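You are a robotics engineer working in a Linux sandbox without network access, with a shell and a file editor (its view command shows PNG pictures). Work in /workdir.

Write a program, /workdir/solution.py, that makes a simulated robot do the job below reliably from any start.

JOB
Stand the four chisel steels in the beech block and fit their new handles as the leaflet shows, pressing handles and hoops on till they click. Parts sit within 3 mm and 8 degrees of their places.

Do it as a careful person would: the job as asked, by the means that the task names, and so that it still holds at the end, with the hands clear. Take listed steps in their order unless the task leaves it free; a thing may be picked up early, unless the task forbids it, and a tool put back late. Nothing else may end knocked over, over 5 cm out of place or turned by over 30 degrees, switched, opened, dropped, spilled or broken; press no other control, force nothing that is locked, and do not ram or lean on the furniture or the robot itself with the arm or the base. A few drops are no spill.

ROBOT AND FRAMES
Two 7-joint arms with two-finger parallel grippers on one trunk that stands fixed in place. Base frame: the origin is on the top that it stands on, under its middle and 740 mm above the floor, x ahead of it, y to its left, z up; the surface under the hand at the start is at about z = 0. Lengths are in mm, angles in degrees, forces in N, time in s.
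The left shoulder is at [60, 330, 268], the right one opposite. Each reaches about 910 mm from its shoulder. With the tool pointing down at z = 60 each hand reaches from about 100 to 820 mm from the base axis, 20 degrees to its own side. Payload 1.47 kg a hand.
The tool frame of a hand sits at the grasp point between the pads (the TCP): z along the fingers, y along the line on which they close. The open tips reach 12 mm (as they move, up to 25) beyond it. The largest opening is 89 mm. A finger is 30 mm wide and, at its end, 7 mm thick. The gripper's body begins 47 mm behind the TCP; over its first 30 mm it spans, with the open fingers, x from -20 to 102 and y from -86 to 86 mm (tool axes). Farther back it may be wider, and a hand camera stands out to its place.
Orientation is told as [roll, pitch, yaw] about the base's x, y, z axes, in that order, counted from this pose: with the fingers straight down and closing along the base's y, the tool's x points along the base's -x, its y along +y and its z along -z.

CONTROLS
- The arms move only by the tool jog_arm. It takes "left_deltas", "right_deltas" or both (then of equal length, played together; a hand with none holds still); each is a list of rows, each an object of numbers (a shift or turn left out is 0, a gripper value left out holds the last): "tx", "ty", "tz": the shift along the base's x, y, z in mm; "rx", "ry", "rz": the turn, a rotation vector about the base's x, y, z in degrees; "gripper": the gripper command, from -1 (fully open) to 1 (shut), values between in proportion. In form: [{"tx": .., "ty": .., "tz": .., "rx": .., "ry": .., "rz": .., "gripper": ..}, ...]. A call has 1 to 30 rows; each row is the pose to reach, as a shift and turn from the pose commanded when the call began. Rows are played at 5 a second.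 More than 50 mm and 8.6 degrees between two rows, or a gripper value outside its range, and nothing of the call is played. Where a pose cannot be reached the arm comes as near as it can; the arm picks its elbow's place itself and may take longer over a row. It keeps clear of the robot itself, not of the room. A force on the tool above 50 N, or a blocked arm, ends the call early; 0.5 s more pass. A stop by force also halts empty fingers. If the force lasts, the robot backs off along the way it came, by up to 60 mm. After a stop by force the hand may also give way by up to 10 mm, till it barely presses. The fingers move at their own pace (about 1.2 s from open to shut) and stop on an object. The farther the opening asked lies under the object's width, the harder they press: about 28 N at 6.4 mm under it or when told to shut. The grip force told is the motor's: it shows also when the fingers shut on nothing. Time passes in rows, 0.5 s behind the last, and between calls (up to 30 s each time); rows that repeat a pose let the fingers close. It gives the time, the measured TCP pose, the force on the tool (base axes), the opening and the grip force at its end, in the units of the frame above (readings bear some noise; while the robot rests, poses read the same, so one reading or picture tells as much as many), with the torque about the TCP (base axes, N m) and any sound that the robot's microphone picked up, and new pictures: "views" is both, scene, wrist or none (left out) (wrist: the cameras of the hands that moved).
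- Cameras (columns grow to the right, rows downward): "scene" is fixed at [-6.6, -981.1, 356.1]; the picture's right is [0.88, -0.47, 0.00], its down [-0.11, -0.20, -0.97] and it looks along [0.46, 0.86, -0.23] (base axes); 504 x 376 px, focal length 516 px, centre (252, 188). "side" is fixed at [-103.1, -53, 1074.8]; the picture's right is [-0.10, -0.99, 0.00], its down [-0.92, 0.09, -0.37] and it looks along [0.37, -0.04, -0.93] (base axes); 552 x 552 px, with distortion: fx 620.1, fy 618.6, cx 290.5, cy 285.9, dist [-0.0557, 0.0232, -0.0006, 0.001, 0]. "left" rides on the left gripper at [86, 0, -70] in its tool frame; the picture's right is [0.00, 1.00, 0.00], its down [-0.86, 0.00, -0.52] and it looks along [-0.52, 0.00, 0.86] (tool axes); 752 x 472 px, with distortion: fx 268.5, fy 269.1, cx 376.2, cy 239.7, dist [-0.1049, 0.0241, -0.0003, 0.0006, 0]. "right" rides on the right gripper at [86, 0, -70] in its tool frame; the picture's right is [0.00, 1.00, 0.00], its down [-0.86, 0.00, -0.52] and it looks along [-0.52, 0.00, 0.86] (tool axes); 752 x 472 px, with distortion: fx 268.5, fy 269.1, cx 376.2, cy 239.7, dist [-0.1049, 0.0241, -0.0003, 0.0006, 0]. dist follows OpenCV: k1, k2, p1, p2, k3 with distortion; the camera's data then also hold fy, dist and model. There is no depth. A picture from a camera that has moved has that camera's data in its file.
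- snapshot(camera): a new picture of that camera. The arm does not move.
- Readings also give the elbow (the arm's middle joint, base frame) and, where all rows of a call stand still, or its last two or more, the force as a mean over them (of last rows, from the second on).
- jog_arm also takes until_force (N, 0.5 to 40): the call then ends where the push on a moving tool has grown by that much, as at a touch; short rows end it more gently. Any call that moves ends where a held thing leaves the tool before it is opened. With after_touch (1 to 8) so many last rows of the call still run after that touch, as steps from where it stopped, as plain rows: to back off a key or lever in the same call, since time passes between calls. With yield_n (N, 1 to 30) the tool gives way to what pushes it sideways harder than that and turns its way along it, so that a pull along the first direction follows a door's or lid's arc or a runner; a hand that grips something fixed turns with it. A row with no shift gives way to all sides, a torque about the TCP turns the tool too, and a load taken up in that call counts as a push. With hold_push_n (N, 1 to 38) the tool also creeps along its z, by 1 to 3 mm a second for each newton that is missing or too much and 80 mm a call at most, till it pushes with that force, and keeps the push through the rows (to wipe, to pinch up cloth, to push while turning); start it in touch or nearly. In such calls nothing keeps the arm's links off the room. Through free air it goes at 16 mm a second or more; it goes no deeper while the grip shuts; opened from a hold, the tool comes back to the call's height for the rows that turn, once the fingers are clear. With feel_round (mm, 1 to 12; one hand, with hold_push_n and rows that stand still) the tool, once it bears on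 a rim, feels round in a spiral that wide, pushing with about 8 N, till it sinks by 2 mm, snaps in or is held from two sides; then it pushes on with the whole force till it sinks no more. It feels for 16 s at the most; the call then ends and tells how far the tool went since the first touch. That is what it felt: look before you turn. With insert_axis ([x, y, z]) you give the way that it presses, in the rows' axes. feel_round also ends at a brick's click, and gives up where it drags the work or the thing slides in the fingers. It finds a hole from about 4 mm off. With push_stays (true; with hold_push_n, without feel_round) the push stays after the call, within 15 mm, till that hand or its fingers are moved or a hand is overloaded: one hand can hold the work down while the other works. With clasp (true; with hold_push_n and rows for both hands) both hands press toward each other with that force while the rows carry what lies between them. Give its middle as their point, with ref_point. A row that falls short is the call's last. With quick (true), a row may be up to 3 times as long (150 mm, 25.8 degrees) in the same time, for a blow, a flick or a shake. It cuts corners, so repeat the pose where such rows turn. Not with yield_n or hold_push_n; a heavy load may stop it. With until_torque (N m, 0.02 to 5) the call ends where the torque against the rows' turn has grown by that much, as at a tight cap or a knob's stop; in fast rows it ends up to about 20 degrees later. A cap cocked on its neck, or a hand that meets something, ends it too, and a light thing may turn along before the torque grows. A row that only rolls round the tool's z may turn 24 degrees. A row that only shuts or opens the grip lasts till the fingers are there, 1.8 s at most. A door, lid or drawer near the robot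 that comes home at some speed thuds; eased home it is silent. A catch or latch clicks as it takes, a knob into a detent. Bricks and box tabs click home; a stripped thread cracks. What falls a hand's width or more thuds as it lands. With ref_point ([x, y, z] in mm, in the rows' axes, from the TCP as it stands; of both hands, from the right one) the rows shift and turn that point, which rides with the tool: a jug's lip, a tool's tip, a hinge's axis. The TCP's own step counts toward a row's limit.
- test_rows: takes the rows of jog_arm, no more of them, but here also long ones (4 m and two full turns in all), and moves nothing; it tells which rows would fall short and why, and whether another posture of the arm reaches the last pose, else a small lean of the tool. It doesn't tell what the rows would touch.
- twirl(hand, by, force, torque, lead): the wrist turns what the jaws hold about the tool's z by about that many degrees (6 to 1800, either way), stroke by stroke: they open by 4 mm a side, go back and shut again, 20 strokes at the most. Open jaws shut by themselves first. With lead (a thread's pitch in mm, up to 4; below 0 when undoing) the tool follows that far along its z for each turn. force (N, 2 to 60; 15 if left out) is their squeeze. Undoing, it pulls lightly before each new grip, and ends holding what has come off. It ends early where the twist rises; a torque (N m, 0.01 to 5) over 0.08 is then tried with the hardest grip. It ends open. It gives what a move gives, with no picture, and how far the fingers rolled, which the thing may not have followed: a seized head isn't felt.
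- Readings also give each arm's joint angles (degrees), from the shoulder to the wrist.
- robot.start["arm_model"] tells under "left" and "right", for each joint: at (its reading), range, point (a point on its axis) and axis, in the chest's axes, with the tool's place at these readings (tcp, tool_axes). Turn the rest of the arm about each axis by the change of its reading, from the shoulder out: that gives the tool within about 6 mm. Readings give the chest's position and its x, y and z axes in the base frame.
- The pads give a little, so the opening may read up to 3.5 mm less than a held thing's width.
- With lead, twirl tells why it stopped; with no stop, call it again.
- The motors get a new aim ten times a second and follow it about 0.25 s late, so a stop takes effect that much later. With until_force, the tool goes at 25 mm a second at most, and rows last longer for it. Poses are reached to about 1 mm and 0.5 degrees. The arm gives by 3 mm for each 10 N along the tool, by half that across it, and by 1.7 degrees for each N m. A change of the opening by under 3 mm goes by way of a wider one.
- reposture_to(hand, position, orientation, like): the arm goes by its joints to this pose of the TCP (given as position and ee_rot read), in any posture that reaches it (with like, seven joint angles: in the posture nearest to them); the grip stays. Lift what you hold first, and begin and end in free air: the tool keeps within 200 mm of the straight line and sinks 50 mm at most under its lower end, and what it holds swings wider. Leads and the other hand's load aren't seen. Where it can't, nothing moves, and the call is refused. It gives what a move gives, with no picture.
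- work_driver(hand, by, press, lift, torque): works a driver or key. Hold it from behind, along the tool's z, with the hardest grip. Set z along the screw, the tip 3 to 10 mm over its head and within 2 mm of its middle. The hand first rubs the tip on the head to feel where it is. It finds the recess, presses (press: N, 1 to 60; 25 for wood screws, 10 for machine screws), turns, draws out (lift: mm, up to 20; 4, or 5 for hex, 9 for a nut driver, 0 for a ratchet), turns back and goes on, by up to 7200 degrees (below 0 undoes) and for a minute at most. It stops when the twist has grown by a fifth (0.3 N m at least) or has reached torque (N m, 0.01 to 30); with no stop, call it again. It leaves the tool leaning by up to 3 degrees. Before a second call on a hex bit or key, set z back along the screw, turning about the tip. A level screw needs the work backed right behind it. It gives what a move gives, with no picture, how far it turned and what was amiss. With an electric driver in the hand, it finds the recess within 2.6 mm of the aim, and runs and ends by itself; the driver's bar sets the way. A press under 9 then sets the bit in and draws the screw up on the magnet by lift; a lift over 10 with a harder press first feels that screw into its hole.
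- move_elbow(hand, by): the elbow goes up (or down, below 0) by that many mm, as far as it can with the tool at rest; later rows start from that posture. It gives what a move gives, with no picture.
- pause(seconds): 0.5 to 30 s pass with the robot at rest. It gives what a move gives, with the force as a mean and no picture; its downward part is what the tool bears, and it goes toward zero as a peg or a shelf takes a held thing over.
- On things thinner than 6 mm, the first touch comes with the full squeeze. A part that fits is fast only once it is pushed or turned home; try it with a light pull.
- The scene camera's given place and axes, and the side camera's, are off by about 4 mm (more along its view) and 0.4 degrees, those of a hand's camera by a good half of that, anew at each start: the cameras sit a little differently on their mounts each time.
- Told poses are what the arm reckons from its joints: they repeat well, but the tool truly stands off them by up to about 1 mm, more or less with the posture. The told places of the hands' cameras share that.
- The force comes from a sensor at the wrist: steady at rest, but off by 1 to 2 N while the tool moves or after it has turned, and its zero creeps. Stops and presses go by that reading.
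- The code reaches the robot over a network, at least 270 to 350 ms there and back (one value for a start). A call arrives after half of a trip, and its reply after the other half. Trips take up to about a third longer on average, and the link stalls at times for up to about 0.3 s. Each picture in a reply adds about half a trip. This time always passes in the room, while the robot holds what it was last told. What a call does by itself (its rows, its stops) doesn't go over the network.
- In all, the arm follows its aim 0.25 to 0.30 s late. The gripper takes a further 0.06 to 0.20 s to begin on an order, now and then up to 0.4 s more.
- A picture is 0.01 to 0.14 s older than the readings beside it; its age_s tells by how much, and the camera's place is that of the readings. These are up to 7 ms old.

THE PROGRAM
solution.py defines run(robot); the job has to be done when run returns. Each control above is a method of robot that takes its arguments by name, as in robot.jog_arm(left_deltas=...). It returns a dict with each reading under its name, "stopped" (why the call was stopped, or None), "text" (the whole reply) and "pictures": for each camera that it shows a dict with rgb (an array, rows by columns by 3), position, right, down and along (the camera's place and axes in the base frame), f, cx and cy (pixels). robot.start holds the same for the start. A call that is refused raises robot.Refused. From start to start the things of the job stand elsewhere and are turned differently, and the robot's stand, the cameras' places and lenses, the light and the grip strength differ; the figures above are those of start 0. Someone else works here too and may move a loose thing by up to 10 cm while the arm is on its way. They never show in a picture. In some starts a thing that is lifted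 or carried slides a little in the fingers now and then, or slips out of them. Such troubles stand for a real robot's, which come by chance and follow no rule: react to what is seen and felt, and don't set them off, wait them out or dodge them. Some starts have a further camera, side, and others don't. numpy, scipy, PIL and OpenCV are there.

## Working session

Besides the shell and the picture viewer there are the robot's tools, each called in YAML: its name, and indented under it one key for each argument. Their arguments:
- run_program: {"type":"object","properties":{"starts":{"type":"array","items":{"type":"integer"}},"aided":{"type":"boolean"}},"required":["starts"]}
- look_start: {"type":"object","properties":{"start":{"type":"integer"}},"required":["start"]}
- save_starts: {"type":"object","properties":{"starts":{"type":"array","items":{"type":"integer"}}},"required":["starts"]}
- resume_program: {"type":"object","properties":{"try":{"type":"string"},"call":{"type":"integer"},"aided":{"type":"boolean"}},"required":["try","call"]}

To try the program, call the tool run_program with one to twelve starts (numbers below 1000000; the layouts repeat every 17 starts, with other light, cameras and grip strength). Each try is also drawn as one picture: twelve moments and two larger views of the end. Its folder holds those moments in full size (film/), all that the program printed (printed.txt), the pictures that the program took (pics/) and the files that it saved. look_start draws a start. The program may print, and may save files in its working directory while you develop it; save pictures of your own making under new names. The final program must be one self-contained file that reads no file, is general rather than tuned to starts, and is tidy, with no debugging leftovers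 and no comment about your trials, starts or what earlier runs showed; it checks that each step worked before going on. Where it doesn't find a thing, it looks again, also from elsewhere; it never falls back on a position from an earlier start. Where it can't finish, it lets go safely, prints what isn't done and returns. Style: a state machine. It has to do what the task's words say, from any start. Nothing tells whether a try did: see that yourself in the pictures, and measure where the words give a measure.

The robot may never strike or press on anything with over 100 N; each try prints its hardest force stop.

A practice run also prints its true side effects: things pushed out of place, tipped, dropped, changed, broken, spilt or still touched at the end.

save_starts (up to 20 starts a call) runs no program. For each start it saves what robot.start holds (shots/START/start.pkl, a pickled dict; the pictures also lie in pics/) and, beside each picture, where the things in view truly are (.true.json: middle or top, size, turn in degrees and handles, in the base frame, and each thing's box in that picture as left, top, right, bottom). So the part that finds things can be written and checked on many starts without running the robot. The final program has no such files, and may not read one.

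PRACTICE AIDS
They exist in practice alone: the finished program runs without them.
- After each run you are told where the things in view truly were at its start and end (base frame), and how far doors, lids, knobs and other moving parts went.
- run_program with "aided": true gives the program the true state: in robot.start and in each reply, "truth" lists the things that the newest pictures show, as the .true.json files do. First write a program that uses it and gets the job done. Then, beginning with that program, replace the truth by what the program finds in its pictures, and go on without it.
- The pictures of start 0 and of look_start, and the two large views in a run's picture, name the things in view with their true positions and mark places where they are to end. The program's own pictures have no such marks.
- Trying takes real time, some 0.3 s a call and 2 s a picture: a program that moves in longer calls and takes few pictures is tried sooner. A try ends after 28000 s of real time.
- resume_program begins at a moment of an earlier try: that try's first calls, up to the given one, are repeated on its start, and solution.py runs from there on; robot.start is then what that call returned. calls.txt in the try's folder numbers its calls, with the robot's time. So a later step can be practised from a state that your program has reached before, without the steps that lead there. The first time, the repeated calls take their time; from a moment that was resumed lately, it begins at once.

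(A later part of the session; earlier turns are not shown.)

```bash
cd /workdir; cat src/d_view.py src/e_arm.py
```

```text
# ---------------------------------------------------------------- pictures

LOG_LEVELS = np.log(np.arange(256) + 25).astype(np.float32)
PLAIN_EDGE = 0.05
EDGE_BIAS = 0.7  # by how many pixels a whole outline may seem too wide or too narrow


def fingertip(width):
    """How far the fingertips reach beyond the TCP at this opening."""
    return np.sqrt(55 ** 2 - (width / 2 - 9) ** 2) - 29.5


def finger_boxes(width):
    """Boxes (x, y, z spans) round the pad, the knuckle and the link of the finger on the +y side."""
    half, tip = width / 2, fingertip(width)
    return [((-15, 15), (half, half + 8), (tip - 14, tip)),
            ((-15, 15), (half, half + 12), (tip - 42, tip - 14)),
            ((-16, 16), (half, half + 20), (tip - 52, tip - 42)),
            ((-18, 18), (half, half + 33), (tip - 70, tip - 52)),
            ((-19, 19), (half, max(half + 42, 56)), (-77, min(tip - 62, -42)))]


def sample(image, spots):
    """Bilinear lookup at any array of pixel positions."""
    flat = np.ascontiguousarray(spots, np.float32).reshape(-1, 2)
    padded = np.zeros((len(flat) // 256 + 1, 256, 2), np.float32)
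    padded.reshape(-1, 2)[:len(flat)] = flat
    values = cv2.remap(image, padded, None, cv2.INTER_LINEAR)
    return values.reshape((-1,) + image.shape[2:])[:len(flat)].reshape(spots.shape[:-1] + image.shape[2:])


def doubled(normals):
    """Directions as unit vectors at twice their angle, so that opposite ones agree."""
    across, down = normals[..., 0], normals[..., 1]
    return np.stack([across ** 2 - down ** 2, 2 * across * down], -1)


def balanced(normals, weights):
    """Weights that keep an outline's commonest direction from outvoting the others."""
    directions, total = doubled(normals), weights.sum(-1, keepdims=True) + 1e-9
    common = (weights[..., None] * directions).sum(-2) / total
    weights = weights * (1 - 0.9 * (directions * common[..., None, :]).sum(-1))
    return weights * total / (weights.sum(-1, keepdims=True) + 1e-9)


class View:
    """A wrist picture, with the camera's pose and a mask of what the gripper leaves free."""

    def __init__(self, picture, arm):
        self.rgb, self.arm, self.tool = np.asarray(picture["rgb"], np.uint8), arm, arm.tool
        left, _, right = np.linalg.svd(np.array([picture[key] for key in ("right", "down", "along")]).T)
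        self.told = shift(*picture["position"])
        self.told[:3, :3] = left @ right
        self.focal = np.array([picture["f"], picture.get("fy", picture["f"])])
        self.centre = np.array([picture["cx"], picture["cy"]])
        self.distortion = np.array(picture.get("dist", np.zeros(5)))
        self.width = arm.width
        self.mask_gripper()
        self.unexplained = np.ones(self.free.shape, np.uint8)

    @property
    def camera(self):
        return self.told @ self.arm.mount

    @property
    def eye(self):
        return origin(self.camera)

    def project(self, points):
        camera = self.camera
        x, y, depth = camera[:3, :3].T @ points.reshape(-1, 3).T - (origin(camera) @ camera[:3, :3])[:, None]
        depth = np.maximum(depth, np.sqrt(x * x + y * y) / 2.3 + 1e-6)
        x, y = x / depth, y / depth
        k1, k2, p1, p2, k3 = self.distortion
        r2 = x * x + y * y
        scale = 1 + r2 * (k1 + r2 * (k2 + r2 * k3))
        bent = (x * scale + 2 * p1 * x * y + p2 * (r2 + 2 * x * x),
                y * scale + 2 * p2 * x * y + p1 * (r2 + 2 * y * y))
        pixels = np.array(bent) * self.focal[:, None] + self.centre[:, None]
        return pixels.T.reshape(points.shape[:-1] + (2,))

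    def scale(self, point):
        """Pixels to the millimetre at a point."""
        return self.focal[0] / max(length(point - self.eye), 80)

    def sees(self, points):
        return sample(self.free, self.project(points)) > 200

    def mask_gripper(self):
        self.free = np.zeros(self.rgb.shape[:2], np.uint8)
        self.free[3:-3, 3:-3] = 255
        boxes = finger_boxes(self.width) + [((-38, 40), (0, 55), (-62, -50))]
        for spans, side in itertools.product(boxes, (1, -1)):
            self.mask(placed(self.tool, grid(*spans) * (1, side, 1)))

    def mask(self, points):
        """Leave out what lies behind a convex thing."""
        outline = cv2.convexHull(np.round(self.project(points)).astype(np.int32))
        cv2.fillConvexPoly(self.free, outline, 0)
        cv2.polylines(self.free, [outline], True, 0, 4)

    def edge_field(self, blur):
        """Edge direction (as a doubled angle) times edge strength (0 to 1), spread by some pixels."""
        image = cv2.GaussianBlur(LOG_LEVELS[self.rgb], (0, 0), 0.8)
        du = cv2.Scharr(image, cv2.CV_32F, 1, 0, scale=1 / 32)
        dv = cv2.Scharr(image, cv2.CV_32F, 0, 1, scale=1 / 32)
        tensor = np.dstack([(du * du - dv * dv).mean(2), 2 * (du * dv).mean(2)])
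        tensor /= (du * du + dv * dv).mean(2)[..., None] + (0.5 * PLAIN_EDGE) ** 2
        return cv2.GaussianBlur(tensor * ((self.free > 0) & (self.unexplained > 0))[..., None], (0, 0), blur)

    def explain(self, shape, pose, hidden):
        """Keep the edges of a known thing from counting toward any other."""
        points, pixels, normals, weights = (item[0] for item in self.outline(shape, pose[None]))
        half = normals[:, ::-1] * (1, -1) * weights[:, None] / 2
        strokes = np.stack([pixels - half, pixels + half], 1)[(weights > 0) & ~hidden(points, self.eye)]
        cv2.polylines(self.unexplained, list(np.round(strokes).astype(np.int32)), False, 0, 3)

    def outline(self, shape, poses):
        """Edge points of a shape at several poses: places, pixels, pixel normals, pixel lengths."""
        points, along = shape.edges(placed(inverse(poses), self.eye[None])[:, 0])
        shown = length(along).any(0)
        points, along = placed(poses, points[:, shown]), rotated(poses, along[:, shown])
        pixels = self.project(points)
        along = (self.project(points + 0.1 * along) - pixels) * 10
        weights = length(along)
        normals = along[..., ::-1] * (1, -1) / np.maximum(weights, 1e-9)[..., None]
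        return points, pixels, normals, weights * (sample(self.free, pixels) > 200)

    def find_edges(self, pixels, normals, reach):
        """Mean offset along each normal to the edges within reach, and how plain they are."""
        offsets = np.arange(-reach - 2, reach + 2.1, 0.5)
        across = np.array([-1.5, 0, 1.5])[:, None, None, None] * (normals[:, None, ::-1] * (1, -1))
        spots = pixels[:, None] + offsets[:, None] * normals[:, None] + across
        levels = sample(self.rgb, spots).astype(np.float32)
        mean = levels.mean(0)
        slope = (mean[:, 3:] + mean[:, 2:-1] - mean[:, 1:-2] - mean[:, :-3]) / 2
        skew = (levels[2] - levels[0])[:, 1:-2] / 6 + (levels[2] - levels[0])[:, 2:-1] / 6
        strength = length(slope)
        contrast = strength / length(mean[:, 1:-2] + 25)
        plain = contrast ** 2 / (contrast ** 2 + (0.6 * PLAIN_EDGE) ** 2)
        plain *= (strength ** 2 / (strength ** 2 + length(skew) ** 2 + 1e-6)) ** 4
        before, here, after = strength[:, :-2], strength[:, 1:-1], strength[:, 2:]
        peak = (here >= before) & (here > after)
        offsets = offsets[2:-3] + 0.25 + 0.25 * (before - after) / np.minimum(before + after - 2 * here, -1e-6)
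        offsets, plain = np.where(peak, offsets, 0), peak * plain[:, 1:-1]
        merit = plain * np.exp(-2 * (offsets / reach) ** 2) + 1e-9
        share = merit / merit.sum(1, keepdims=True)
        return (share * offsets).sum(1), (share * plain).sum(1)

    def measure(self, shape, pose, reach, hidden=None):
        """Compare a shape with the picture.

        Gives the edge points, how their offsets answer to a shift, the offsets, how far these
        can be trusted, how plain the edges are, and the pixel length that each point stands for.
        """
        points, pixels, normals, weights = (item[0] for item in self.outline(shape, pose[None]))
        keep = weights > 0.2
        if hidden and keep.any():
            keep[keep] = ~hidden(points[keep], self.eye)
        if not keep.any():
            return [np.zeros((0, 3))] * 2 + [np.zeros(0)] * 4
        points, pixels, normals, weights = points[keep], pixels[keep], normals[keep], weights[keep]
        moved = self.project(points[:, None] + 0.1 * np.eye(3)) - pixels[:, None]
        answer = 10 * (moved * normals[:, None]).sum(-1)
        offsets, plain = self.find_edges(pixels, normals, reach)
        unexplained = sample(self.unexplained, pixels + offsets[:, None] * normals)
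        plain, weights = plain * unexplained, balanced(normals, weights) * (0.4 + 0.6 * unexplained)
        trust = plain * np.minimum(weights / 4, 2) / (1 + (offsets / (0.4 * reach)) ** 2) ** 2
        return points, answer, offsets, trust, plain, weights


def motion_rows(frame, points, answer):
    """How edge offsets answer to a shift (mm) and a turn (degrees) given in a frame."""
    axes = frame[:3, :3]
    return np.c_[answer @ axes, np.radians(np.cross(points - origin(frame), answer)) @ axes]


def nudged(frame, motion):
    return frame @ shift(*motion[:3]) @ turn(*motion[3:]) @ inverse(frame)


def refine(shape, pose, views, frame, spread, hidden=None, reach=6.0):
    """Fit a shape to the pictures' edges; gives its pose and a score from 0 to 1.

    spread: how far it may shift along and turn about the axes of frame (standard deviations).
    reach: how far from its outline edges are looked for at first.
    """
    motion, stiffness, fitted = np.zeros(7), np.diag(np.r_[spread, EDGE_BIAS] ** -2.0), pose
    middle = placed(pose, shape.centre)[0]
    for reach in np.geomspace(reach, 1, 12):
        found = [view.measure(shape, fitted, max(2, round(reach * view.scale(middle))), hidden) for view in views]
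        points, answer, offsets, trust, plain, weights = (np.concatenate(item) for item in zip(*found))
        outward = np.sign(((points - points.sum(0) / max(len(points), 1)) * answer).sum(1))
        rows = np.c_[motion_rows(frame @ shift(*motion[:3]), points, answer), outward]
        weighted = rows.T * trust
        motion += np.linalg.solve(weighted @ rows + stiffness, weighted @ offsets - stiffness @ motion)
        fitted, motion[6] = nudged(frame, motion[:6]) @ pose, 0
    return fitted, (weights * plain * np.exp(-(offsets / 1.3) ** 2)).sum() / (weights.sum() + 30)


def best_fit(shape, starts, views, frame, spread, hidden=None, reach=6.0):
    """The best of the fits that begin at several poses."""
    return max((refine(shape, start, views, frame, spread, hidden, reach) for start in starts), key=lambda fit: fit[1])


def match(view, field, shape, poses, offsets):
    """How well a shape fits a picture's edge field at some poses, each moved by level offsets."""
    points, pixels, normals, weights = view.outline(shape, poses)
    slopes = [view.project(points + step) - pixels for step in np.eye(3)[:2]]
    terms = np.stack([pixels] + slopes, 1).reshape(len(poses), 3, -1).astype(np.float32)
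    wanted = doubled(normals) * balanced(normals, weights)[..., None]
    wanted = np.float32(wanted / (weights.sum(1)[:, None, None] + 20)).reshape(len(poses), -1, 1)
    if not terms.size:
        return np.zeros((len(poses), len(offsets)))
    moves = np.float32(np.c_[np.ones(len(offsets)), offsets])
    return np.array([cv2.remap(field, (moves @ term).reshape(len(offsets), -1, 2), None, cv2.INTER_NEAREST)
                     .reshape(len(offsets), -1) @ direction for term, direction in zip(terms, wanted)])[..., 0]


def calibrate(views, shapes, poses, hidden, reach):
    """Fit level things and the cameras' seats to many pictures at once; gives the things' poses."""
    arms = list(dict.fromkeys(view.arm for view in views))
    spread = np.r_[np.tile([30, 30, 0.3, 0.03, 0.03, 5], len(shapes)), np.tile([3, 3, 3, 0.4, 0.4, 0.4], len(arms))]
    motion = np.concatenate([np.zeros(6 * len(shapes))]
                            + [np.r_[origin(arm.mount), rotation_vector(arm.mount)] for arm in arms])
    stiffness, fitted = np.diag(spread ** -2.0), list(poses)
    for reach in np.repeat(np.arange(reach, 1, -1), 2):
        normal, pull = stiffness.copy(), -stiffness @ motion
        for view, (index, shape) in itertools.product(views, enumerate(shapes)):
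            points, answer, offsets, trust, _, _ = view.measure(shape, fitted[index], reach, hidden)
            rows = np.zeros((len(points), len(shapes) + len(arms), 6))
            rows[:, index] = motion_rows(fitted[index], points, answer)
            rows[:, len(shapes) + arms.index(view.arm)] = -motion_rows(view.camera, points, answer)
            rows = rows.reshape(len(points), len(spread))
            weighted = rows.T * trust
            normal += weighted @ rows
            pull += weighted @ offsets
        motion += np.linalg.solve(normal, pull)
        changes = [shift(*step[:3]) @ turn(*step[3:]) for step in motion.reshape(-1, 6)]
        fitted = [pose @ change for pose, change in zip(poses, changes)]
        for arm, change in zip(arms, changes[len(shapes):]):
            arm.mount = change
    for view in views:
        view.mask_gripper()
    return fitted

# ---------------------------------------------------------------- arms

class Setback(Exception):
    """A step did not go as planned."""


class OutOfReach(Setback):
    """An arm can't go where it was meant to."""


# Balls round the hand (centre in the tool's frame, radius), with the room that the robot keeps from itself.
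HAND_BALLS = np.array([(0, 0, -247, 62), (0, 0, -185, 76), (0, 0, -125, 64), (0, 0, -85, 61), (75, 0, -80, 36),
                       (0, 35, -55, 37), (0, -35, -55, 37), (0, 20, -5, 30), (0, -20, -5, 30)], float)


def distance_to_rod(points, foot, head):
    share = np.clip((points - foot) @ (head - foot) / length(head - foot) ** 2, 0, 1)
    return length(points - foot - share[..., None] * (head - foot))


def ball(radius):
    """Points on the lower half of a sphere."""
    rings = [rotated(turn(z=spaced(0, 360, 45)[:-1]) @ turn(y=polar), UP) for polar in (90, 135)]
    return radius * np.vstack(rings + [-UP])


@functools.cache
def hand_points(width):
    """Points (tool frame) on the pads, on the knuckles and on the body of the hand."""
    boxes = finger_boxes(width)
    pads = np.vstack([box_points(*spans, 5) for spans in boxes[:2]])
    knuckles = np.vstack([box_points(*spans, 11) for spans in boxes[2:]])
    body = np.vstack([box_points((-21, 38), (-58, 58), (-77, -47), 15),
                      box_points((-38, 40), (-55, 55), (-150, -77), 16),
                      box_points((38, 104), (-24, 24), (-105, -55), 14),
                      box_points((38, 80), (-15, 15), (-150, -105), 16)])
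    return np.vstack([pads, pads * (1, -1, 1)]), np.vstack([knuckles, knuckles * (1, -1, 1)]), body


class Arm:
    """One arm: its latest readings, its kinematics and how its camera truly sits."""

    def __init__(self, name, start):
        self.name, self.side = name, 1 if name == "left" else -1
        model = start["arm_model"][name]
        chest = shift(*start["chest position"])
        chest[:3, :3] = np.transpose(start["chest axes"])
        self.pivots = placed(chest, np.array(model["point"]))
        self.axes = rotated(chest, np.array(model["axis"]))
        self.axes /= length(self.axes)[:, None]
        self.twists = np.zeros((7, 4, 4))
        self.twists[:, :3, :3] = np.cross(np.eye(3), self.axes[:, None])
        self.twists[:, :3, 3] = np.cross(self.pivots, self.axes)
        self.modelled_at = np.array(model["at"])
        self.limits = np.array(model["range"]).T + [[3], [-3]]
        self.limits[0, 3] = 42
        self.shoulder = self.pivots[0]
        self.mount = np.eye(4)
        self.load = np.zeros((0, 3))
        self.shunned = []
        self.read(start)
        self.modelled_tool = self.tool
        self.column = (self.shoulder * (1, 1, 0), self.shoulder, 60)
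        self.obstacles = [self.column]
        self.parked = self.tools_at(np.array([[62.0 * self.side, 500, 400, 0, 0, 110 * self.side]]))[0]
        self.parked_joints = self.postures(self.parked[None])[0][0]

    def parked_rods(self):
        """Its column and its upper arm when it is parked, each as foot, head and radius."""
        _, (pivots,), (axes,) = self.forward(self.parked_joints[None])
        return [self.column] + [(self.shoulder + aside * axes[1], pivots[2], 50) for aside in (-72, 72)]

    def read(self, reply):
        self.tool = shift(*reply[self.name + "_position"])
        self.tool[:3, :3] = Rotation.from_euler("xyz", reply[self.name + "_ee_rot"], degrees=True).as_matrix()
        self.tool = self.tool @ POINTING_DOWN
        self.joints = np.array(reply[self.name + "_joint angles"])
        self.width = reply[self.name + "_gripper_width"]

    def forward(self, joints):
        """Tool poses, joint pivots and joint axes for rows of joint angles."""
        angles = np.radians(joints - self.modelled_at)[..., None, None]
        links = np.eye(4) + np.sin(angles) * self.twists + (1 - np.cos(angles)) * (self.twists @ self.twists)
        for k in range(1, 7):
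            links[:, k] = links[:, k - 1] @ links[:, k]
        pivots = placed(links, self.pivots[:, None])[:, :, 0]
        return links[:, 6] @ self.modelled_tool, pivots, rotated(links, self.axes[:, None])[:, :, 0]

    def polar(self, tools, last_joint=0.0):
        """Bearing and distance from the shoulder, height, lean (2) and spin of tool poses."""
        offset = origin(tools) - self.shoulder
        bearing = heading(offset)
        local = turn(z=-bearing) @ tools @ POINTING_DOWN
        swing = np.cross(UP, local[..., :3, 2])
        swing *= (lean(local) / np.maximum(length(swing), 1e-9))[..., None]
        spin = heading((turn(-swing[..., 0], -swing[..., 1]) @ local)[..., :3, 0])
        natural = self.side * (last_joint + 180)
        return np.stack([bearing, length(offset[..., :2]), origin(tools)[..., 2],
                         swing[..., 0], swing[..., 1], natural + wrapped(spin - natural)], -1)

    def tools_at(self, polar):
        bearing, distance, height, swing_x, swing_y, spin = polar.T
        return (shift(*self.shoulder[:2]) @ turn(z=bearing) @ shift(distance, 0, height)
                @ turn(swing_x, swing_y) @ turn(z=spin) @ POINTING_DOWN)

    def postures(self, tools, last_joint=0.0):
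        """Joint angles for tool poses, and their strain: 0 when easy, infinite when out of reach."""
        polar = self.polar(tools, last_joint)
        joints = np.tile([0.0, -20, 0, 120, 0, 70, 0], (len(tools), 1))
        joints[:, 0], joints[:, 6] = -self.side * polar[:, 0], self.side * polar[:, 5] - 180
        mobility = np.array([1, 1, 0.3, 1, 1, 1, 1])
        free = np.ones(joints.shape)
        for _ in range(22):
            reached, pivots, axes = self.forward(joints)
            error = np.c_[(origin(tools) - origin(reached)) / 300,
                          np.radians(rotation_vector(tools @ inverse(reached)))]
            jacobian = np.concatenate([np.cross(axes, origin(reached)[:, None] - pivots) / 300, axes], 2)
            weighted = jacobian * (mobility * free)[..., None]
            pull = np.linalg.solve(np.swapaxes(jacobian, 1, 2) @ weighted + 2e-3 * np.eye(6), error[..., None])
            step = np.degrees(weighted @ pull)[..., 0]
            wanted = joints + step / np.maximum(1, np.abs(step).max(1, keepdims=True) / 25)
            joints = np.clip(wanted, *self.limits)
            free = np.where(wanted == joints, 1, 0.01)
        margin = np.minimum(joints - self.limits[0], self.limits[1] - joints)
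        strain = (np.maximum(0, 1 - margin / 22) ** 2).sum(1) * 3 + (joints[:, 2] / 70) ** 2
        strain += 2 * np.maximum(0, 1 - np.abs(joints[:, 5]) / 25)
        room = self.room(tools, pivots[:, 5], axes[:, 5])
        strain += 9 * np.maximum(0, 1 - room / 28) ** 2
        return joints, np.where((length(error) < 0.01) & (room > 0), strain, np.inf)

    def room(self, tools, wrists, wrist_axes):
        """How far the hand and the wrist keep from the arm's own column and from the other, parked arm."""
        centres = np.concatenate([placed(tools, HAND_BALLS[:, :3]),
                                  wrists[:, None] + wrist_axes[:, None] * [[-30], [30]]], 1)
        radii = np.r_[HAND_BALLS[:, 3], 58, 58]
        return np.min([distance_to_rod(centres, foot, head) - radii - radius
                       for foot, head, radius in self.obstacles], axis=(0, 2))

    def reluctance(self, tools):
        """A cost for tool poses that are like some which have led to trouble."""
        cost = np.zeros(len(tools))
        for pose in self.shunned:
            near = length((origin(tools) - origin(pose))[:, :2]) < 45
            cost += 14 * near * np.maximum(0, 1 - length(rotation_vector(tools @ inverse(pose))) / 50)
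        return cost

    def link_points(self, joints):
        """Points under the forearm and the wrist."""
        tools, pivots, axes = self.forward(joints)
        elbow, wrist, back = pivots[:, 3], pivots[:, 5], -tools[:, :3, 2]
        centres = [elbow + t * (wrist - elbow) for t in (0.25, 0.45, 0.65, 0.85)]
        centres += [wrist + 30 * axes[:, 5], wrist - 30 * axes[:, 5]]
        centres += [origin(tools) + distance * back for distance in (185, 247)]
        return (np.stack(centres, 1)[:, :, None] + ball(52)).reshape(len(joints), -1, 3)
```

```bash
cd /workdir; cat src/f_bench.py
```

```text
# ---------------------------------------------------------------- the bench

class Relief:
    """Height map of what stands on the bench."""

    CELL, CORNER, SIZE = 2.0, np.array([-200.0, -900.0]), (500, 900)

    def __init__(self, points, ground=None):
        self.heights = np.zeros(self.SIZE, np.float32) if ground is None else ground.heights.copy()
        np.maximum.at(self.heights, self.cells(points), points[:, 2].astype(np.float32))
        self._widened = {0: self.heights}

    def cells(self, points):
        index = np.round((points[..., :2] - self.CORNER) / self.CELL).astype(int)
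        return np.clip(index[..., 0], 0, self.SIZE[0] - 1), np.clip(index[..., 1], 0, self.SIZE[1] - 1)

    def height(self, points, margin=0):
        """The greatest height within a margin round each point."""
        if margin not in self._widened:
            size = 2 * round(margin / self.CELL) + 1
            disc = cv2.getStructuringElement(cv2.MORPH_ELLIPSE, (size, size))
            self._widened[margin] = cv2.dilate(self.heights, disc if size > 3 else None)
        return self._widened[margin][self.cells(points)]

    def overlap(self, points, margin):
        """How far each set of points reaches below the tops of things within a margin; below 0 when clear."""
        return (self.height(points, margin) - points[..., 2]).max(-1, initial=-np.inf)

    def room(self, points, height):
        """How far each point is from anything that stands taller than a height."""
        open_ground = (self.heights <= height).astype(np.uint8)
        return self.CELL * cv2.distanceTransform(open_ground, cv2.DIST_L2, 5)[self.cells(points)]

    def bears(self, part):
        """Whether a part would stay as it is: sunk into nothing, with its middle over what it touches."""
        points = part.points[::3]
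        touching = points[points[:, 2] < self.height(points, 4) + 2] - part.middle
        return (np.mean(points[:, 2] < self.height(points) - 2) < 0.06
                and (touching @ circle(1, 0).T).max(0, initial=-np.inf).min() > -3)

    def hides(self, points, eye):
        sight = eye - points
        sight /= length(sight)[..., None]
        probes = points[..., None, :] + np.geomspace(4, 200, 26)[:, None] * sight[..., None, :]
        return ((self.height(probes) > probes[..., 2] + 3) & (probes[..., 2] < eye[..., None, 2])).any(-1)


def slab(xs, ys, height):
    points = np.stack(np.meshgrid(spaced(*xs, 1.4), spaced(*ys, 1.4), [height]), -1)
    return points.reshape(-1, 3)


def post(x, y, radius, height):
    points = slab((-radius, radius), (-radius, radius), height)
    return points[length(points[:, :2]) <= radius + 0.1] + (x, y, 0)


def robot_and_room():
    """The mast, the arms' feet and the back wall."""
    return np.vstack([post(0, 0, 52, 60), slab((-100, 80), (-31, 31), 110), slab((-100, 20), (-20, 20), 300),
                      slab((-150, -10), (-40, 40), 700), slab((725, 800), (-900, 900), 700)]
                     + [post(60, y, *size) for y in (330, -330) for size in ((67, 14), (50, 200))])


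def leaflet(ys):
    """The leaning leaflet, from the middle of the board."""
    points = slab((205, 400), ys, 0.0)
    points[:, 2] = np.minimum(8 + 1.65 * (points[:, 0] - 205), 265)
    return points


def board_fittings():
    """The board with its racks and pegs."""
    return np.vstack([slab((-120, 180), (-390, 390), BOARD_TOP), leaflet((-215, 235)),
                      slab((41, 69), (205, 345), RACK_TOP), slab((121, 149), (205, 345), RACK_TOP)]
                     + [post(x, y, 3, 22) for x, y in grid((-80, -18), (230, 300))]
                     + [post(x, y, 9.5, 18) for x, y in grid((-80, -18), (-230, -300))]
                     + [post(x, y, 3, 48) for x, y in grid((52, 132), (-240, -320))])


def block_top():
    return np.vstack([slab((-48, 48), (-158, 158), 18), slab((-32, 32), (-148, 148), BLOCK_TOP)])


def unknown_bench():
    """What may stand anywhere on the bench before it has been seen."""
    return np.vstack([slab((100, 725), (-620, 620), 170), leaflet((-420, 420)) + (270, 0, 0),
                      slab((600, 725), (-420, 420), 265)])


LIKELY, SURE, SHANK_ALLOWANCE = 0.38, 0.52, 0.05

# Brightness, red over green and green over blue of ash, boxwood, stained wood and walnut,
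# which the leaflet puts on the steels from the narrowest to the broadest.
TINT = np.array([[1 / 6, 1, 0], [1 / 6, -1, 1], [1 / 6, 0, -1]])
WOODS = np.array([[2.36, 0.13, 0.26], [2.19, 0.37, 0.46], [2.08, 0.58, 0.07], [2.03, 0.19, 0.12]])

TILE = 48


def tile_offsets(step):
    return grid(*[np.arange(0, TILE, step) - (TILE - step) / 2] * 2)


class Bench:
    """What is known of the block, the board, the loose parts and the chisels so far."""

    def __init__(self):
        self.room = Relief(robot_and_room())
        self.fixed = Relief(unknown_bench(), self.room)
        self.block = self.board = None
        self.parts, self.stacks = [], [[] for _ in SLOT_Y]

    def relief(self, without=(), extra=()):
        points = [part.points for part in self.parts + list(extra) if part not in without]
        return Relief(np.vstack(points + [np.zeros((0, 3))]), self.fixed)

    def hazards(self):
        """The relief, with the missing parts wherever they could stand tall."""
        return self.relief(extra=self.homes())

    def loose(self):
        return [part for part in self.parts if not part.fitted]

    def missing(self):
        """How many parts of each kind have not been found."""
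        wanted = collections.Counter({HANDLE: 4, FERRULE: 4, **dict.fromkeys(STEELS[::-1], 1), HOOP: 4})
        return wanted - collections.Counter(part.kind for part in self.parts)

    def floor(self, points):
        local = placed(inverse(self.board), points)
        return BOARD_TOP * (np.abs(local[..., :2] - (30, 0)) < (150, 390)).all(-1)

    def slot(self, size, height=BLOCK_TOP):
        return self.block @ shift(0, SLOT_Y[size], height)

    def wanted(self, size):
        """The kind of part that a chisel needs next; None when it is whole."""
        return (build(size) + [None])[len(self.stacks[size])]

    def seat(self, size):
        """Where a chisel's next part belongs, from what has last been seen of its slot or its steel."""
        stack = self.stacks[size]
        return (stack[0].pose if stack else self.slot(size, SLOT_FOOT)) @ shift(z=self.wanted(size).seat)

    def occupant(self, size):
        """A loose part that rests on a chisel or over its slot, if there is one."""
        for part in self.loose():
            points = placed(inverse(self.slot(size)), part.points[::5])
            if ((length(points[:, :2]) < 18) & (points[:, 2] > 0)).any():
                return part
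        return None

    def fasten(self, part, size):
        """Count a part as the next one of a chisel."""
        part.pose = aligned(part.pose, self.seat(size)) if self.stacks[size] else part.pose
        part.fitted, part.size = True, size
        self.stacks[size].append(part)

    def homes(self):
        """The missing parts as they would stand in the racks or on their seats."""
        if self.block is None:
            return []
        parts = [Part(kind, self.board @ shift(x, y, RACK_FOOT)) for kind, (x, y) in zip(STEELS, RACK_SLOTS)]
        parts += [Part(self.wanted(size), raised(self.seat(size), rise))
                  for rise in (0, 10) for size in range(4) if self.wanted(size)]
        return [part for part in parts if part.kind in self.missing()]

    def settle(self, block, board):
        """Note where the block and the board are; the chisels go with the block."""
        for part in itertools.chain(*self.stacks):
            part.pose = block @ inverse(self.block) @ part.pose
        self.block, self.board = block, board
        self.fixed = Relief(np.vstack([placed(board, board_fittings()), placed(block, block_top())]), self.room)

    def find_block(self, views):
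        """Find the block and the board, and calibrate the cameras on them; gives whether that worked."""
        offsets, best, block = tile_offsets(4), -1, None
        fields = {view: view.edge_field(3) for view in views}
        for x, y in grid(np.arange(200, 450, TILE), np.arange(-288, 289, TILE)):
            poses = shift(x, y) @ turn(z=spaced(-20, 20, 2.5))
            seeing = sorted(views, key=lambda view: -view.sees(placed(shift(x, y), grid([0], SLOT_Y, [70]))).sum())
            scores = sum(match(view, fields[view], BLOCK, poses, offsets) for view in seeing[:3])
            if scores.max() > best:
                best, (index, offset) = scores.max(), np.unravel_index(scores.argmax(), scores.shape)
                block = shift(*offsets[offset]) @ poses[index]
        hidden = Relief(placed(block, block_top())).hides
        spread = [5, 5, 0.01, 0.001, 0.001, 2]
        block, score = refine(BLOCK, block, views, block, spread, hidden, 9)
        if score > LIKELY - 0.1:
            starts = [block] + [self.board] * (self.board is not None)
            self.settle(block, best_fit(BOARD, starts, views, block, spread, hidden, 9)[0])
            self.calibrate(views, [], 9)
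        return score > LIKELY - 0.1

    def calibrate(self, views, parts, reach):
        """Fit the cameras' seats together with the block, the board and some parts that stand level."""
        block, board, *poses = calibrate(views, [BLOCK, BOARD] + [part.kind.shape for part in parts],
                                         [self.block, self.board] + [part.pose for part in parts],
                                         self.fixed.hides, reach)
        self.settle(block, board)
        for part, pose in zip(parts, poses):
            part.pose = pose

    def is_in_place(self, views):
        """False where the block or the board should show in the pictures and doesn't."""
        hidden = self.relief().hides
        for shape, pose in ((BLOCK, self.block), (BOARD, self.board)):
            shown = sum(view.measure(shape, pose, 2, hidden)[-1].sum() for view in views)
            if shown > 400 and refine(shape, pose, views, pose, [1, 1, 0.3, 0.03, 0.03, 0.2], hidden, 3)[1] < LIKELY:
                return False
        return True

    def best_views(self, part, views, relief, count=4):
        points = part.points[::29]
        shown = np.array([np.mean(view.sees(points) & ~relief.hides(points, view.eye)) for view in views])
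        worth = shown * (shown > 0.3) * np.array([view.scale(part.middle) for view in views]) ** 2
        return [views[index] for index in np.argsort(worth)[::-1][:count] if worth[index] > 0]

    def level_rest(self, kind, pose):
        """The level pose that a part is near, and axes and spreads for its errors there; None if it is far from level."""
        middle, tilt = Part(kind, pose).middle, lean(pose)
        along, floor = turn(z=heading(pose[:3, 2])) @ turn(y=tilt), self.fixed.height(middle)
        if kind.is_steel:
            foot = self.board[2, 3] + (RACK_FOOT if pose[2, 3] < (RACK_FOOT + SLOT_FOOT) / 2 else SLOT_FOOT)
            if tilt < 8 and abs(pose[2, 3] - foot) < 6:
                return raised(pose, foot - pose[2, 3]), np.eye(4), [3, 3, 0.1, 2, 2, 3]
            if tilt > 45 and abs(pose[2, 1]) < 0.3:
                return shift(*origin(pose)) @ along, along, [3, 3, 3, 3, 3, 0.5]
        elif min(tilt, 180 - tilt) < (45 if kind.is_ring else 12) and abs(middle[2] - kind.height / 2 - floor) < 5:
            pose = shift(*middle[:2], floor + kind.height / 2) @ turn(y=180 * (tilt > 90)) @ shift(z=-kind.height / 2)
            return pose, np.eye(4), [3, 3, 0.1, 0.01, 0.01, 0.01]
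        return None

    def fit(self, part, views, relief, rivals=()):
        """Correct a loose part's pose from pictures, beginning with it and with any rival poses; gives its score."""
        kind, frame, fits = part.kind, shift(*part.middle), []
        for start in (part.pose, *rivals):
            spread = [4, 4, 4] + [12 if kind.is_ring else 8] * 3
            pose, score = refine(kind.shape, start, views, frame, spread, relief.hides)
            fits.append((score - (0.05 if relief.bears(Part(kind, pose)) else 0.12), score, pose))
            if len(fits) == 1 and score < LIKELY - 0.15:
                break
            for pose, axes, spread in filter(None, (self.level_rest(kind, start), self.level_rest(kind, pose))):
                pose, score = refine(kind.shape, pose, views, frame @ axes, spread, relief.hides, 3)
                fits.append((score + 0.02, score + 0.02, pose))
        _, part.score, part.pose = max(fits, key=lambda fit: fit[0])
        if kind.is_steel:
            shank = refine(Shape(SHANK), part.pose, views, part.pose, [0.2] * 6, relief.hides, 1)[1]
            part.score = min(part.score, shank + SHANK_ALLOWANCE)
        elif 1 < lean(part.pose) < 179:
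            part.pose = shift(*origin(part.pose)) @ turn(z=heading(part.pose[:3, 2])) @ turn(y=lean(part.pose))
        return part.score

    def confirm(self, part, views):
        """Whether the pictures show a part about where it was; if so, its pose is brought up to date."""
        relief, seen = self.relief([part]), Part(part.kind, part.pose)
        views = self.best_views(part, views, relief)
        if views and self.fit(seen, views, relief) > LIKELY - 0.15 and length(seen.middle - part.middle) > 3:
            self.fit(seen, views, relief)
        if seen.score > LIKELY:
            part.pose, part.score = seen.pose, seen.score
        return seen.score > LIKELY

    def orient(self, part, views):
        """Add what close pictures tell of which way round a part is to what is known of that."""
        relief, rival = self.relief([part]), Part(part.kind, part.turned_over())
        self.fit(rival, views, relief)
        part.conviction = part.conviction / 2 + part.merit(views, relief.hides) - rival.merit(views, relief.hides)
        if part.conviction < 0:
            part.pose = rival.pose if rival.score > LIKELY else part.turned_over()
            part.conviction *= -1

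    def shows(self, part, views):
        """False where a part should show in the pictures and doesn't."""
        relief = self.relief([part])
        views = self.best_views(part, views, relief)
        spread = [1.5, 1.5, 1.5, 2, 2, 2]
        return not views or refine(part.kind.shape, part.pose, views, shift(*part.middle), spread,
                                   relief.hides, 3)[1] > LIKELY - 0.08

    def review(self, views, area, aloft):
        """Forget the loose parts of an area that are gone, and look there for all that are missing."""
        for part in self.loose():
            inside = ((area[:, 0] < part.middle[:2]) & (part.middle[:2] < area[:, 1])).all()
            doubtful = part.failures and part.score < SURE
            if inside and (doubtful or not self.shows(part, views) and not self.confirm(part, views)):
                self.parts.remove(part)
        if self.missing():
            Search(self, views, area).run(aloft)
            self.sort_handles()

    def sort_handles(self):
        """Tell by their colours which chisel each loose handle belongs on."""
        handles = [part for part in self.parts if part.kind is HANDLE]

        def misfit(sizes):
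            errors = np.array([part.colour for part in handles]) @ TINT - WOODS[list(sizes)]
            taken = any(part.fitted and part.size != size for part, size in zip(handles, sizes))
            return np.square(errors - errors.sum(0) / (len(handles) + 2)).sum() + 100 * taken

        if handles:
            for part, size in zip(handles, min(itertools.permutations(range(4), len(handles)), key=misfit)):
                part.size = size


def distinct(parts, distance, angle=180):
    """The parts by falling score, without those that lie near a better one and lean like it."""
    parts = sorted(parts, key=lambda part: -part.score)
    middles, leans = np.array([part.middle for part in parts]), np.array([lean(part.pose) for part in parts])
    kept = []
    for index, middle in enumerate(middles):
        if ((length(middles[kept] - middle) > distance) | (np.abs(leans[kept] - leans[index]) > angle)).all():
            kept.append(index)
    return [parts[index] for index in kept]


class Search:
    """A search for the missing parts through some pictures of an area, tile by tile."""

    def __init__(self, bench, views, area):
        self.bench, self.views = bench, views
        self.axes = [np.arange(low, high + TILE, TILE) for low, high in area]
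        self.tiles = grid(*self.axes)
        self.relief, self.fields = bench.relief(), {}

    def run(self, aloft):
        """Look in the racks and on the seats, then on the ground, and with aloft also on and against other things."""
        bench = self.bench
        for shape, pose in [(BLOCK, bench.block), (BOARD, bench.board)]:
            self.explain(shape, pose)
        for part in bench.parts:
            self.explain(part.kind.shape, part.pose)
        for part in bench.homes():
            home = part.middle
            if self.is_there(part, 1) and length(part.middle - home) < 9:
                self.add(part)
        self.read_edges()
        glances = [self.glance(tile, 8) for tile in self.tiles]
        edges, warmth = (self.smoothed([glance[item] for glance in glances], size) for item, size in ((2, 13), (3, 5)))
        for kind, count in bench.missing().items():
            self.read_edges()
            cells = grid(range(16), range(16)).sum(1) % (1 if kind.is_ring else 2) == 0
            promising = cells & (edges > (0.11 if kind.is_steel else 0.2)) & kind.has_warmth(warmth)
            found = self.best_of([hit for tile, glance, spots in zip(self.tiles, glances, promising) if spots.any()
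                                  for hit in self.scan(kind, self.rests(tile, kind.level, 0, BOARD_TOP), glance, spots)],
                                 count, [])
            if aloft and sum(part.score > SURE for part in found) < count:
                found = self.best_of([hit for tile in self.tiles for hit in self.scan_aloft(kind, tile, cells)],
                                     count, found)
            for part in distinct(found, 9):
                self.add(part)
        for view in self.views:
            view.unexplained[:] = 1

    def explain(self, shape, pose):
        for view in self.views:
            view.explain(shape, pose, self.bench.fixed.hides)

    def read_edges(self):
        self.relief = self.bench.relief()
        for view in self.views:
            self.fields[view] = view.edge_field(1.5)

    def add(self, part):
        if part.kind in self.bench.missing() and not any(part.meets(other) for other in self.bench.loose()):
            self.bench.parts.append(part)
            self.explain(part.kind.shape, part.pose)

    def glance(self, tile, height):
        """The views that show a tile best at some height, their weights, and the edges and warmth they show there."""
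        fixed = self.bench.fixed
        spots = np.c_[tile + tile_offsets(3), np.zeros(256)]
        spots[:, 2] = np.maximum(self.bench.floor(spots) + height, fixed.height(spots) + 8)
        weights = np.array([view.sees(spots) * (300 / length(spots - view.eye)) ** 4 for view in self.views])
        order = np.argsort(-weights.mean(1))[:6]
        weights = np.array([weights[index] * ~fixed.hides(spots, self.views[index].eye) for index in order])
        best = np.argsort(-weights.mean(1))[:4]
        views, weights = [self.views[index] for index in order[best]], weights[best]
        weights *= (spots[:, 2] < height + 45) / (weights.sum(0) + 0.1)
        edges, warmth = 0, 0
        for view, weight in zip(views, weights):
            pixels = view.project(spots)
            levels = LOG_LEVELS[sample(view.rgb, pixels)]
            edges += weight * length(sample(self.fields[view], pixels))
            warmth += weight * (levels[:, 0] - levels[:, 2])
        return views, weights, edges, warmth

    def smoothed(self, values, size):
        """Values of the cells of all tiles, each averaged with its neighbours."""
        rows, columns = map(len, self.axes)
        image = np.reshape(values, (rows, columns, 16, 16)).swapaxes(1, 2).reshape(16 * rows, 16 * columns)
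        return cv2.blur(image, (size, size)).reshape(rows, 16, columns, 16).swapaxes(1, 2).reshape(-1, 256)

    def rests(self, tile, attitudes, *floors):
        """Those attitudes, set on some floors, in which a part would be borne at both ends somewhere on a tile."""
        lifts = shift(*tile, floors)[:, None]
        poses, undersides = (lifts @ attitudes[0]).reshape(-1, 4, 4), placed(lifts, attitudes[1])
        points = undersides.reshape(len(poses), 1, -1, 3) + np.c_[tile_offsets(12), np.zeros(16)][:, None]
        touch = points[..., 2] < self.relief.height(points, 6) + 5
        buried = (points[..., 2] < self.relief.height(points) - 8).sum(-1) > 2
        return poses[(touch[..., :4].any(-1) & touch[..., -4:].any(-1) & ~buried).any(1)]

    def scan(self, kind, poses, glance, cells):
        """The best matches of a kind, at some poses, in some cells of a tile."""
        offsets = tile_offsets(3)[cells]
        scores = np.zeros((len(poses), len(offsets)))
        for view, weight in zip(glance[0], glance[1][:, cells]):
            if weight.max() > 0.12 and len(poses):
                scores += weight * match(view, self.fields[view], kind.shape, poses, offsets)
        hits = []
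        for group in (lean(poses) < 1, lean(poses) > 1):
            if group.any():
                alike = scores * group[:, None]
                hits += [Part(kind, shift(*offsets[cell]) @ poses[alike[:, cell].argmax()], alike[:, cell].max())
                         for cell in np.argsort(-alike.max(0))[:24]]
        return distinct(hits, 9, 30)

    def scan_aloft(self, kind, tile, cells):
        """The best matches of a kind on top of the block or a rack, or leaning on anything, in a tile."""
        poses = np.concatenate([self.rests(tile, kind.level, RACK_TOP, BLOCK_TOP),
                                self.rests(tile, kind.leaning, self.bench.floor(np.r_[tile, 0][None])[0])])
        return self.scan(kind, poses, self.glance(tile, 35), cells) if len(poses) else []

    def could_rest(self, part, slack):
        """Whether a part lies on something, neither in the air nor deep in the bench's fittings."""
        points, fixed = part.points[::5], self.bench.fixed
        buried = np.mean(points[:, 2] < fixed.height(points) - slack) > 0.15
        return self.relief.overlap(points, 0) > -slack and not buried and part.middle[2] > fixed.height(part.middle) - slack

    def is_there(self, part, least_views):
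        """Fit a part closely, and tell whether its outline and its colour are right."""
        seeing = self.bench.best_views(part, self.views, self.relief)
        rolls = [45, -45] * (not part.upright)
        rivals = [part.pose @ turn(z=roll) for roll in rolls] if part.kind.is_steel else [part.turned_over()]
        sunk = (self.bench.floor(part.points) - part.points[:, 2]).max()
        rivals += [raised(part.pose, min(sunk, 6))] * bool(sunk > 2)
        if len(seeing) < least_views or self.bench.fit(part, seeing, self.relief, rivals) < LIKELY:
            return False
        part.read_colour(seeing, self.relief.hides)
        return part.kind.has_warmth(part.colour[0] - part.colour[2]) or part.kind.is_steel and part.upright

    def best_of(self, hits, count, found):
        """The parts found so far and those among the likeliest hits, until there are enough sure ones."""
        tries = 0
        for part in distinct(hits, 9, 30):
            sure = [other for other in found if other.score > SURE]
            if tries == 44 or len(sure) >= count:
                break
            if self.could_rest(part, 8) and not any(part.meets(other) for other in self.bench.parts + sure):
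                tries += 1
                if self.is_there(part, 2) and self.could_rest(part, 5):
                    found = distinct(found + [part], 9)
        return found
```

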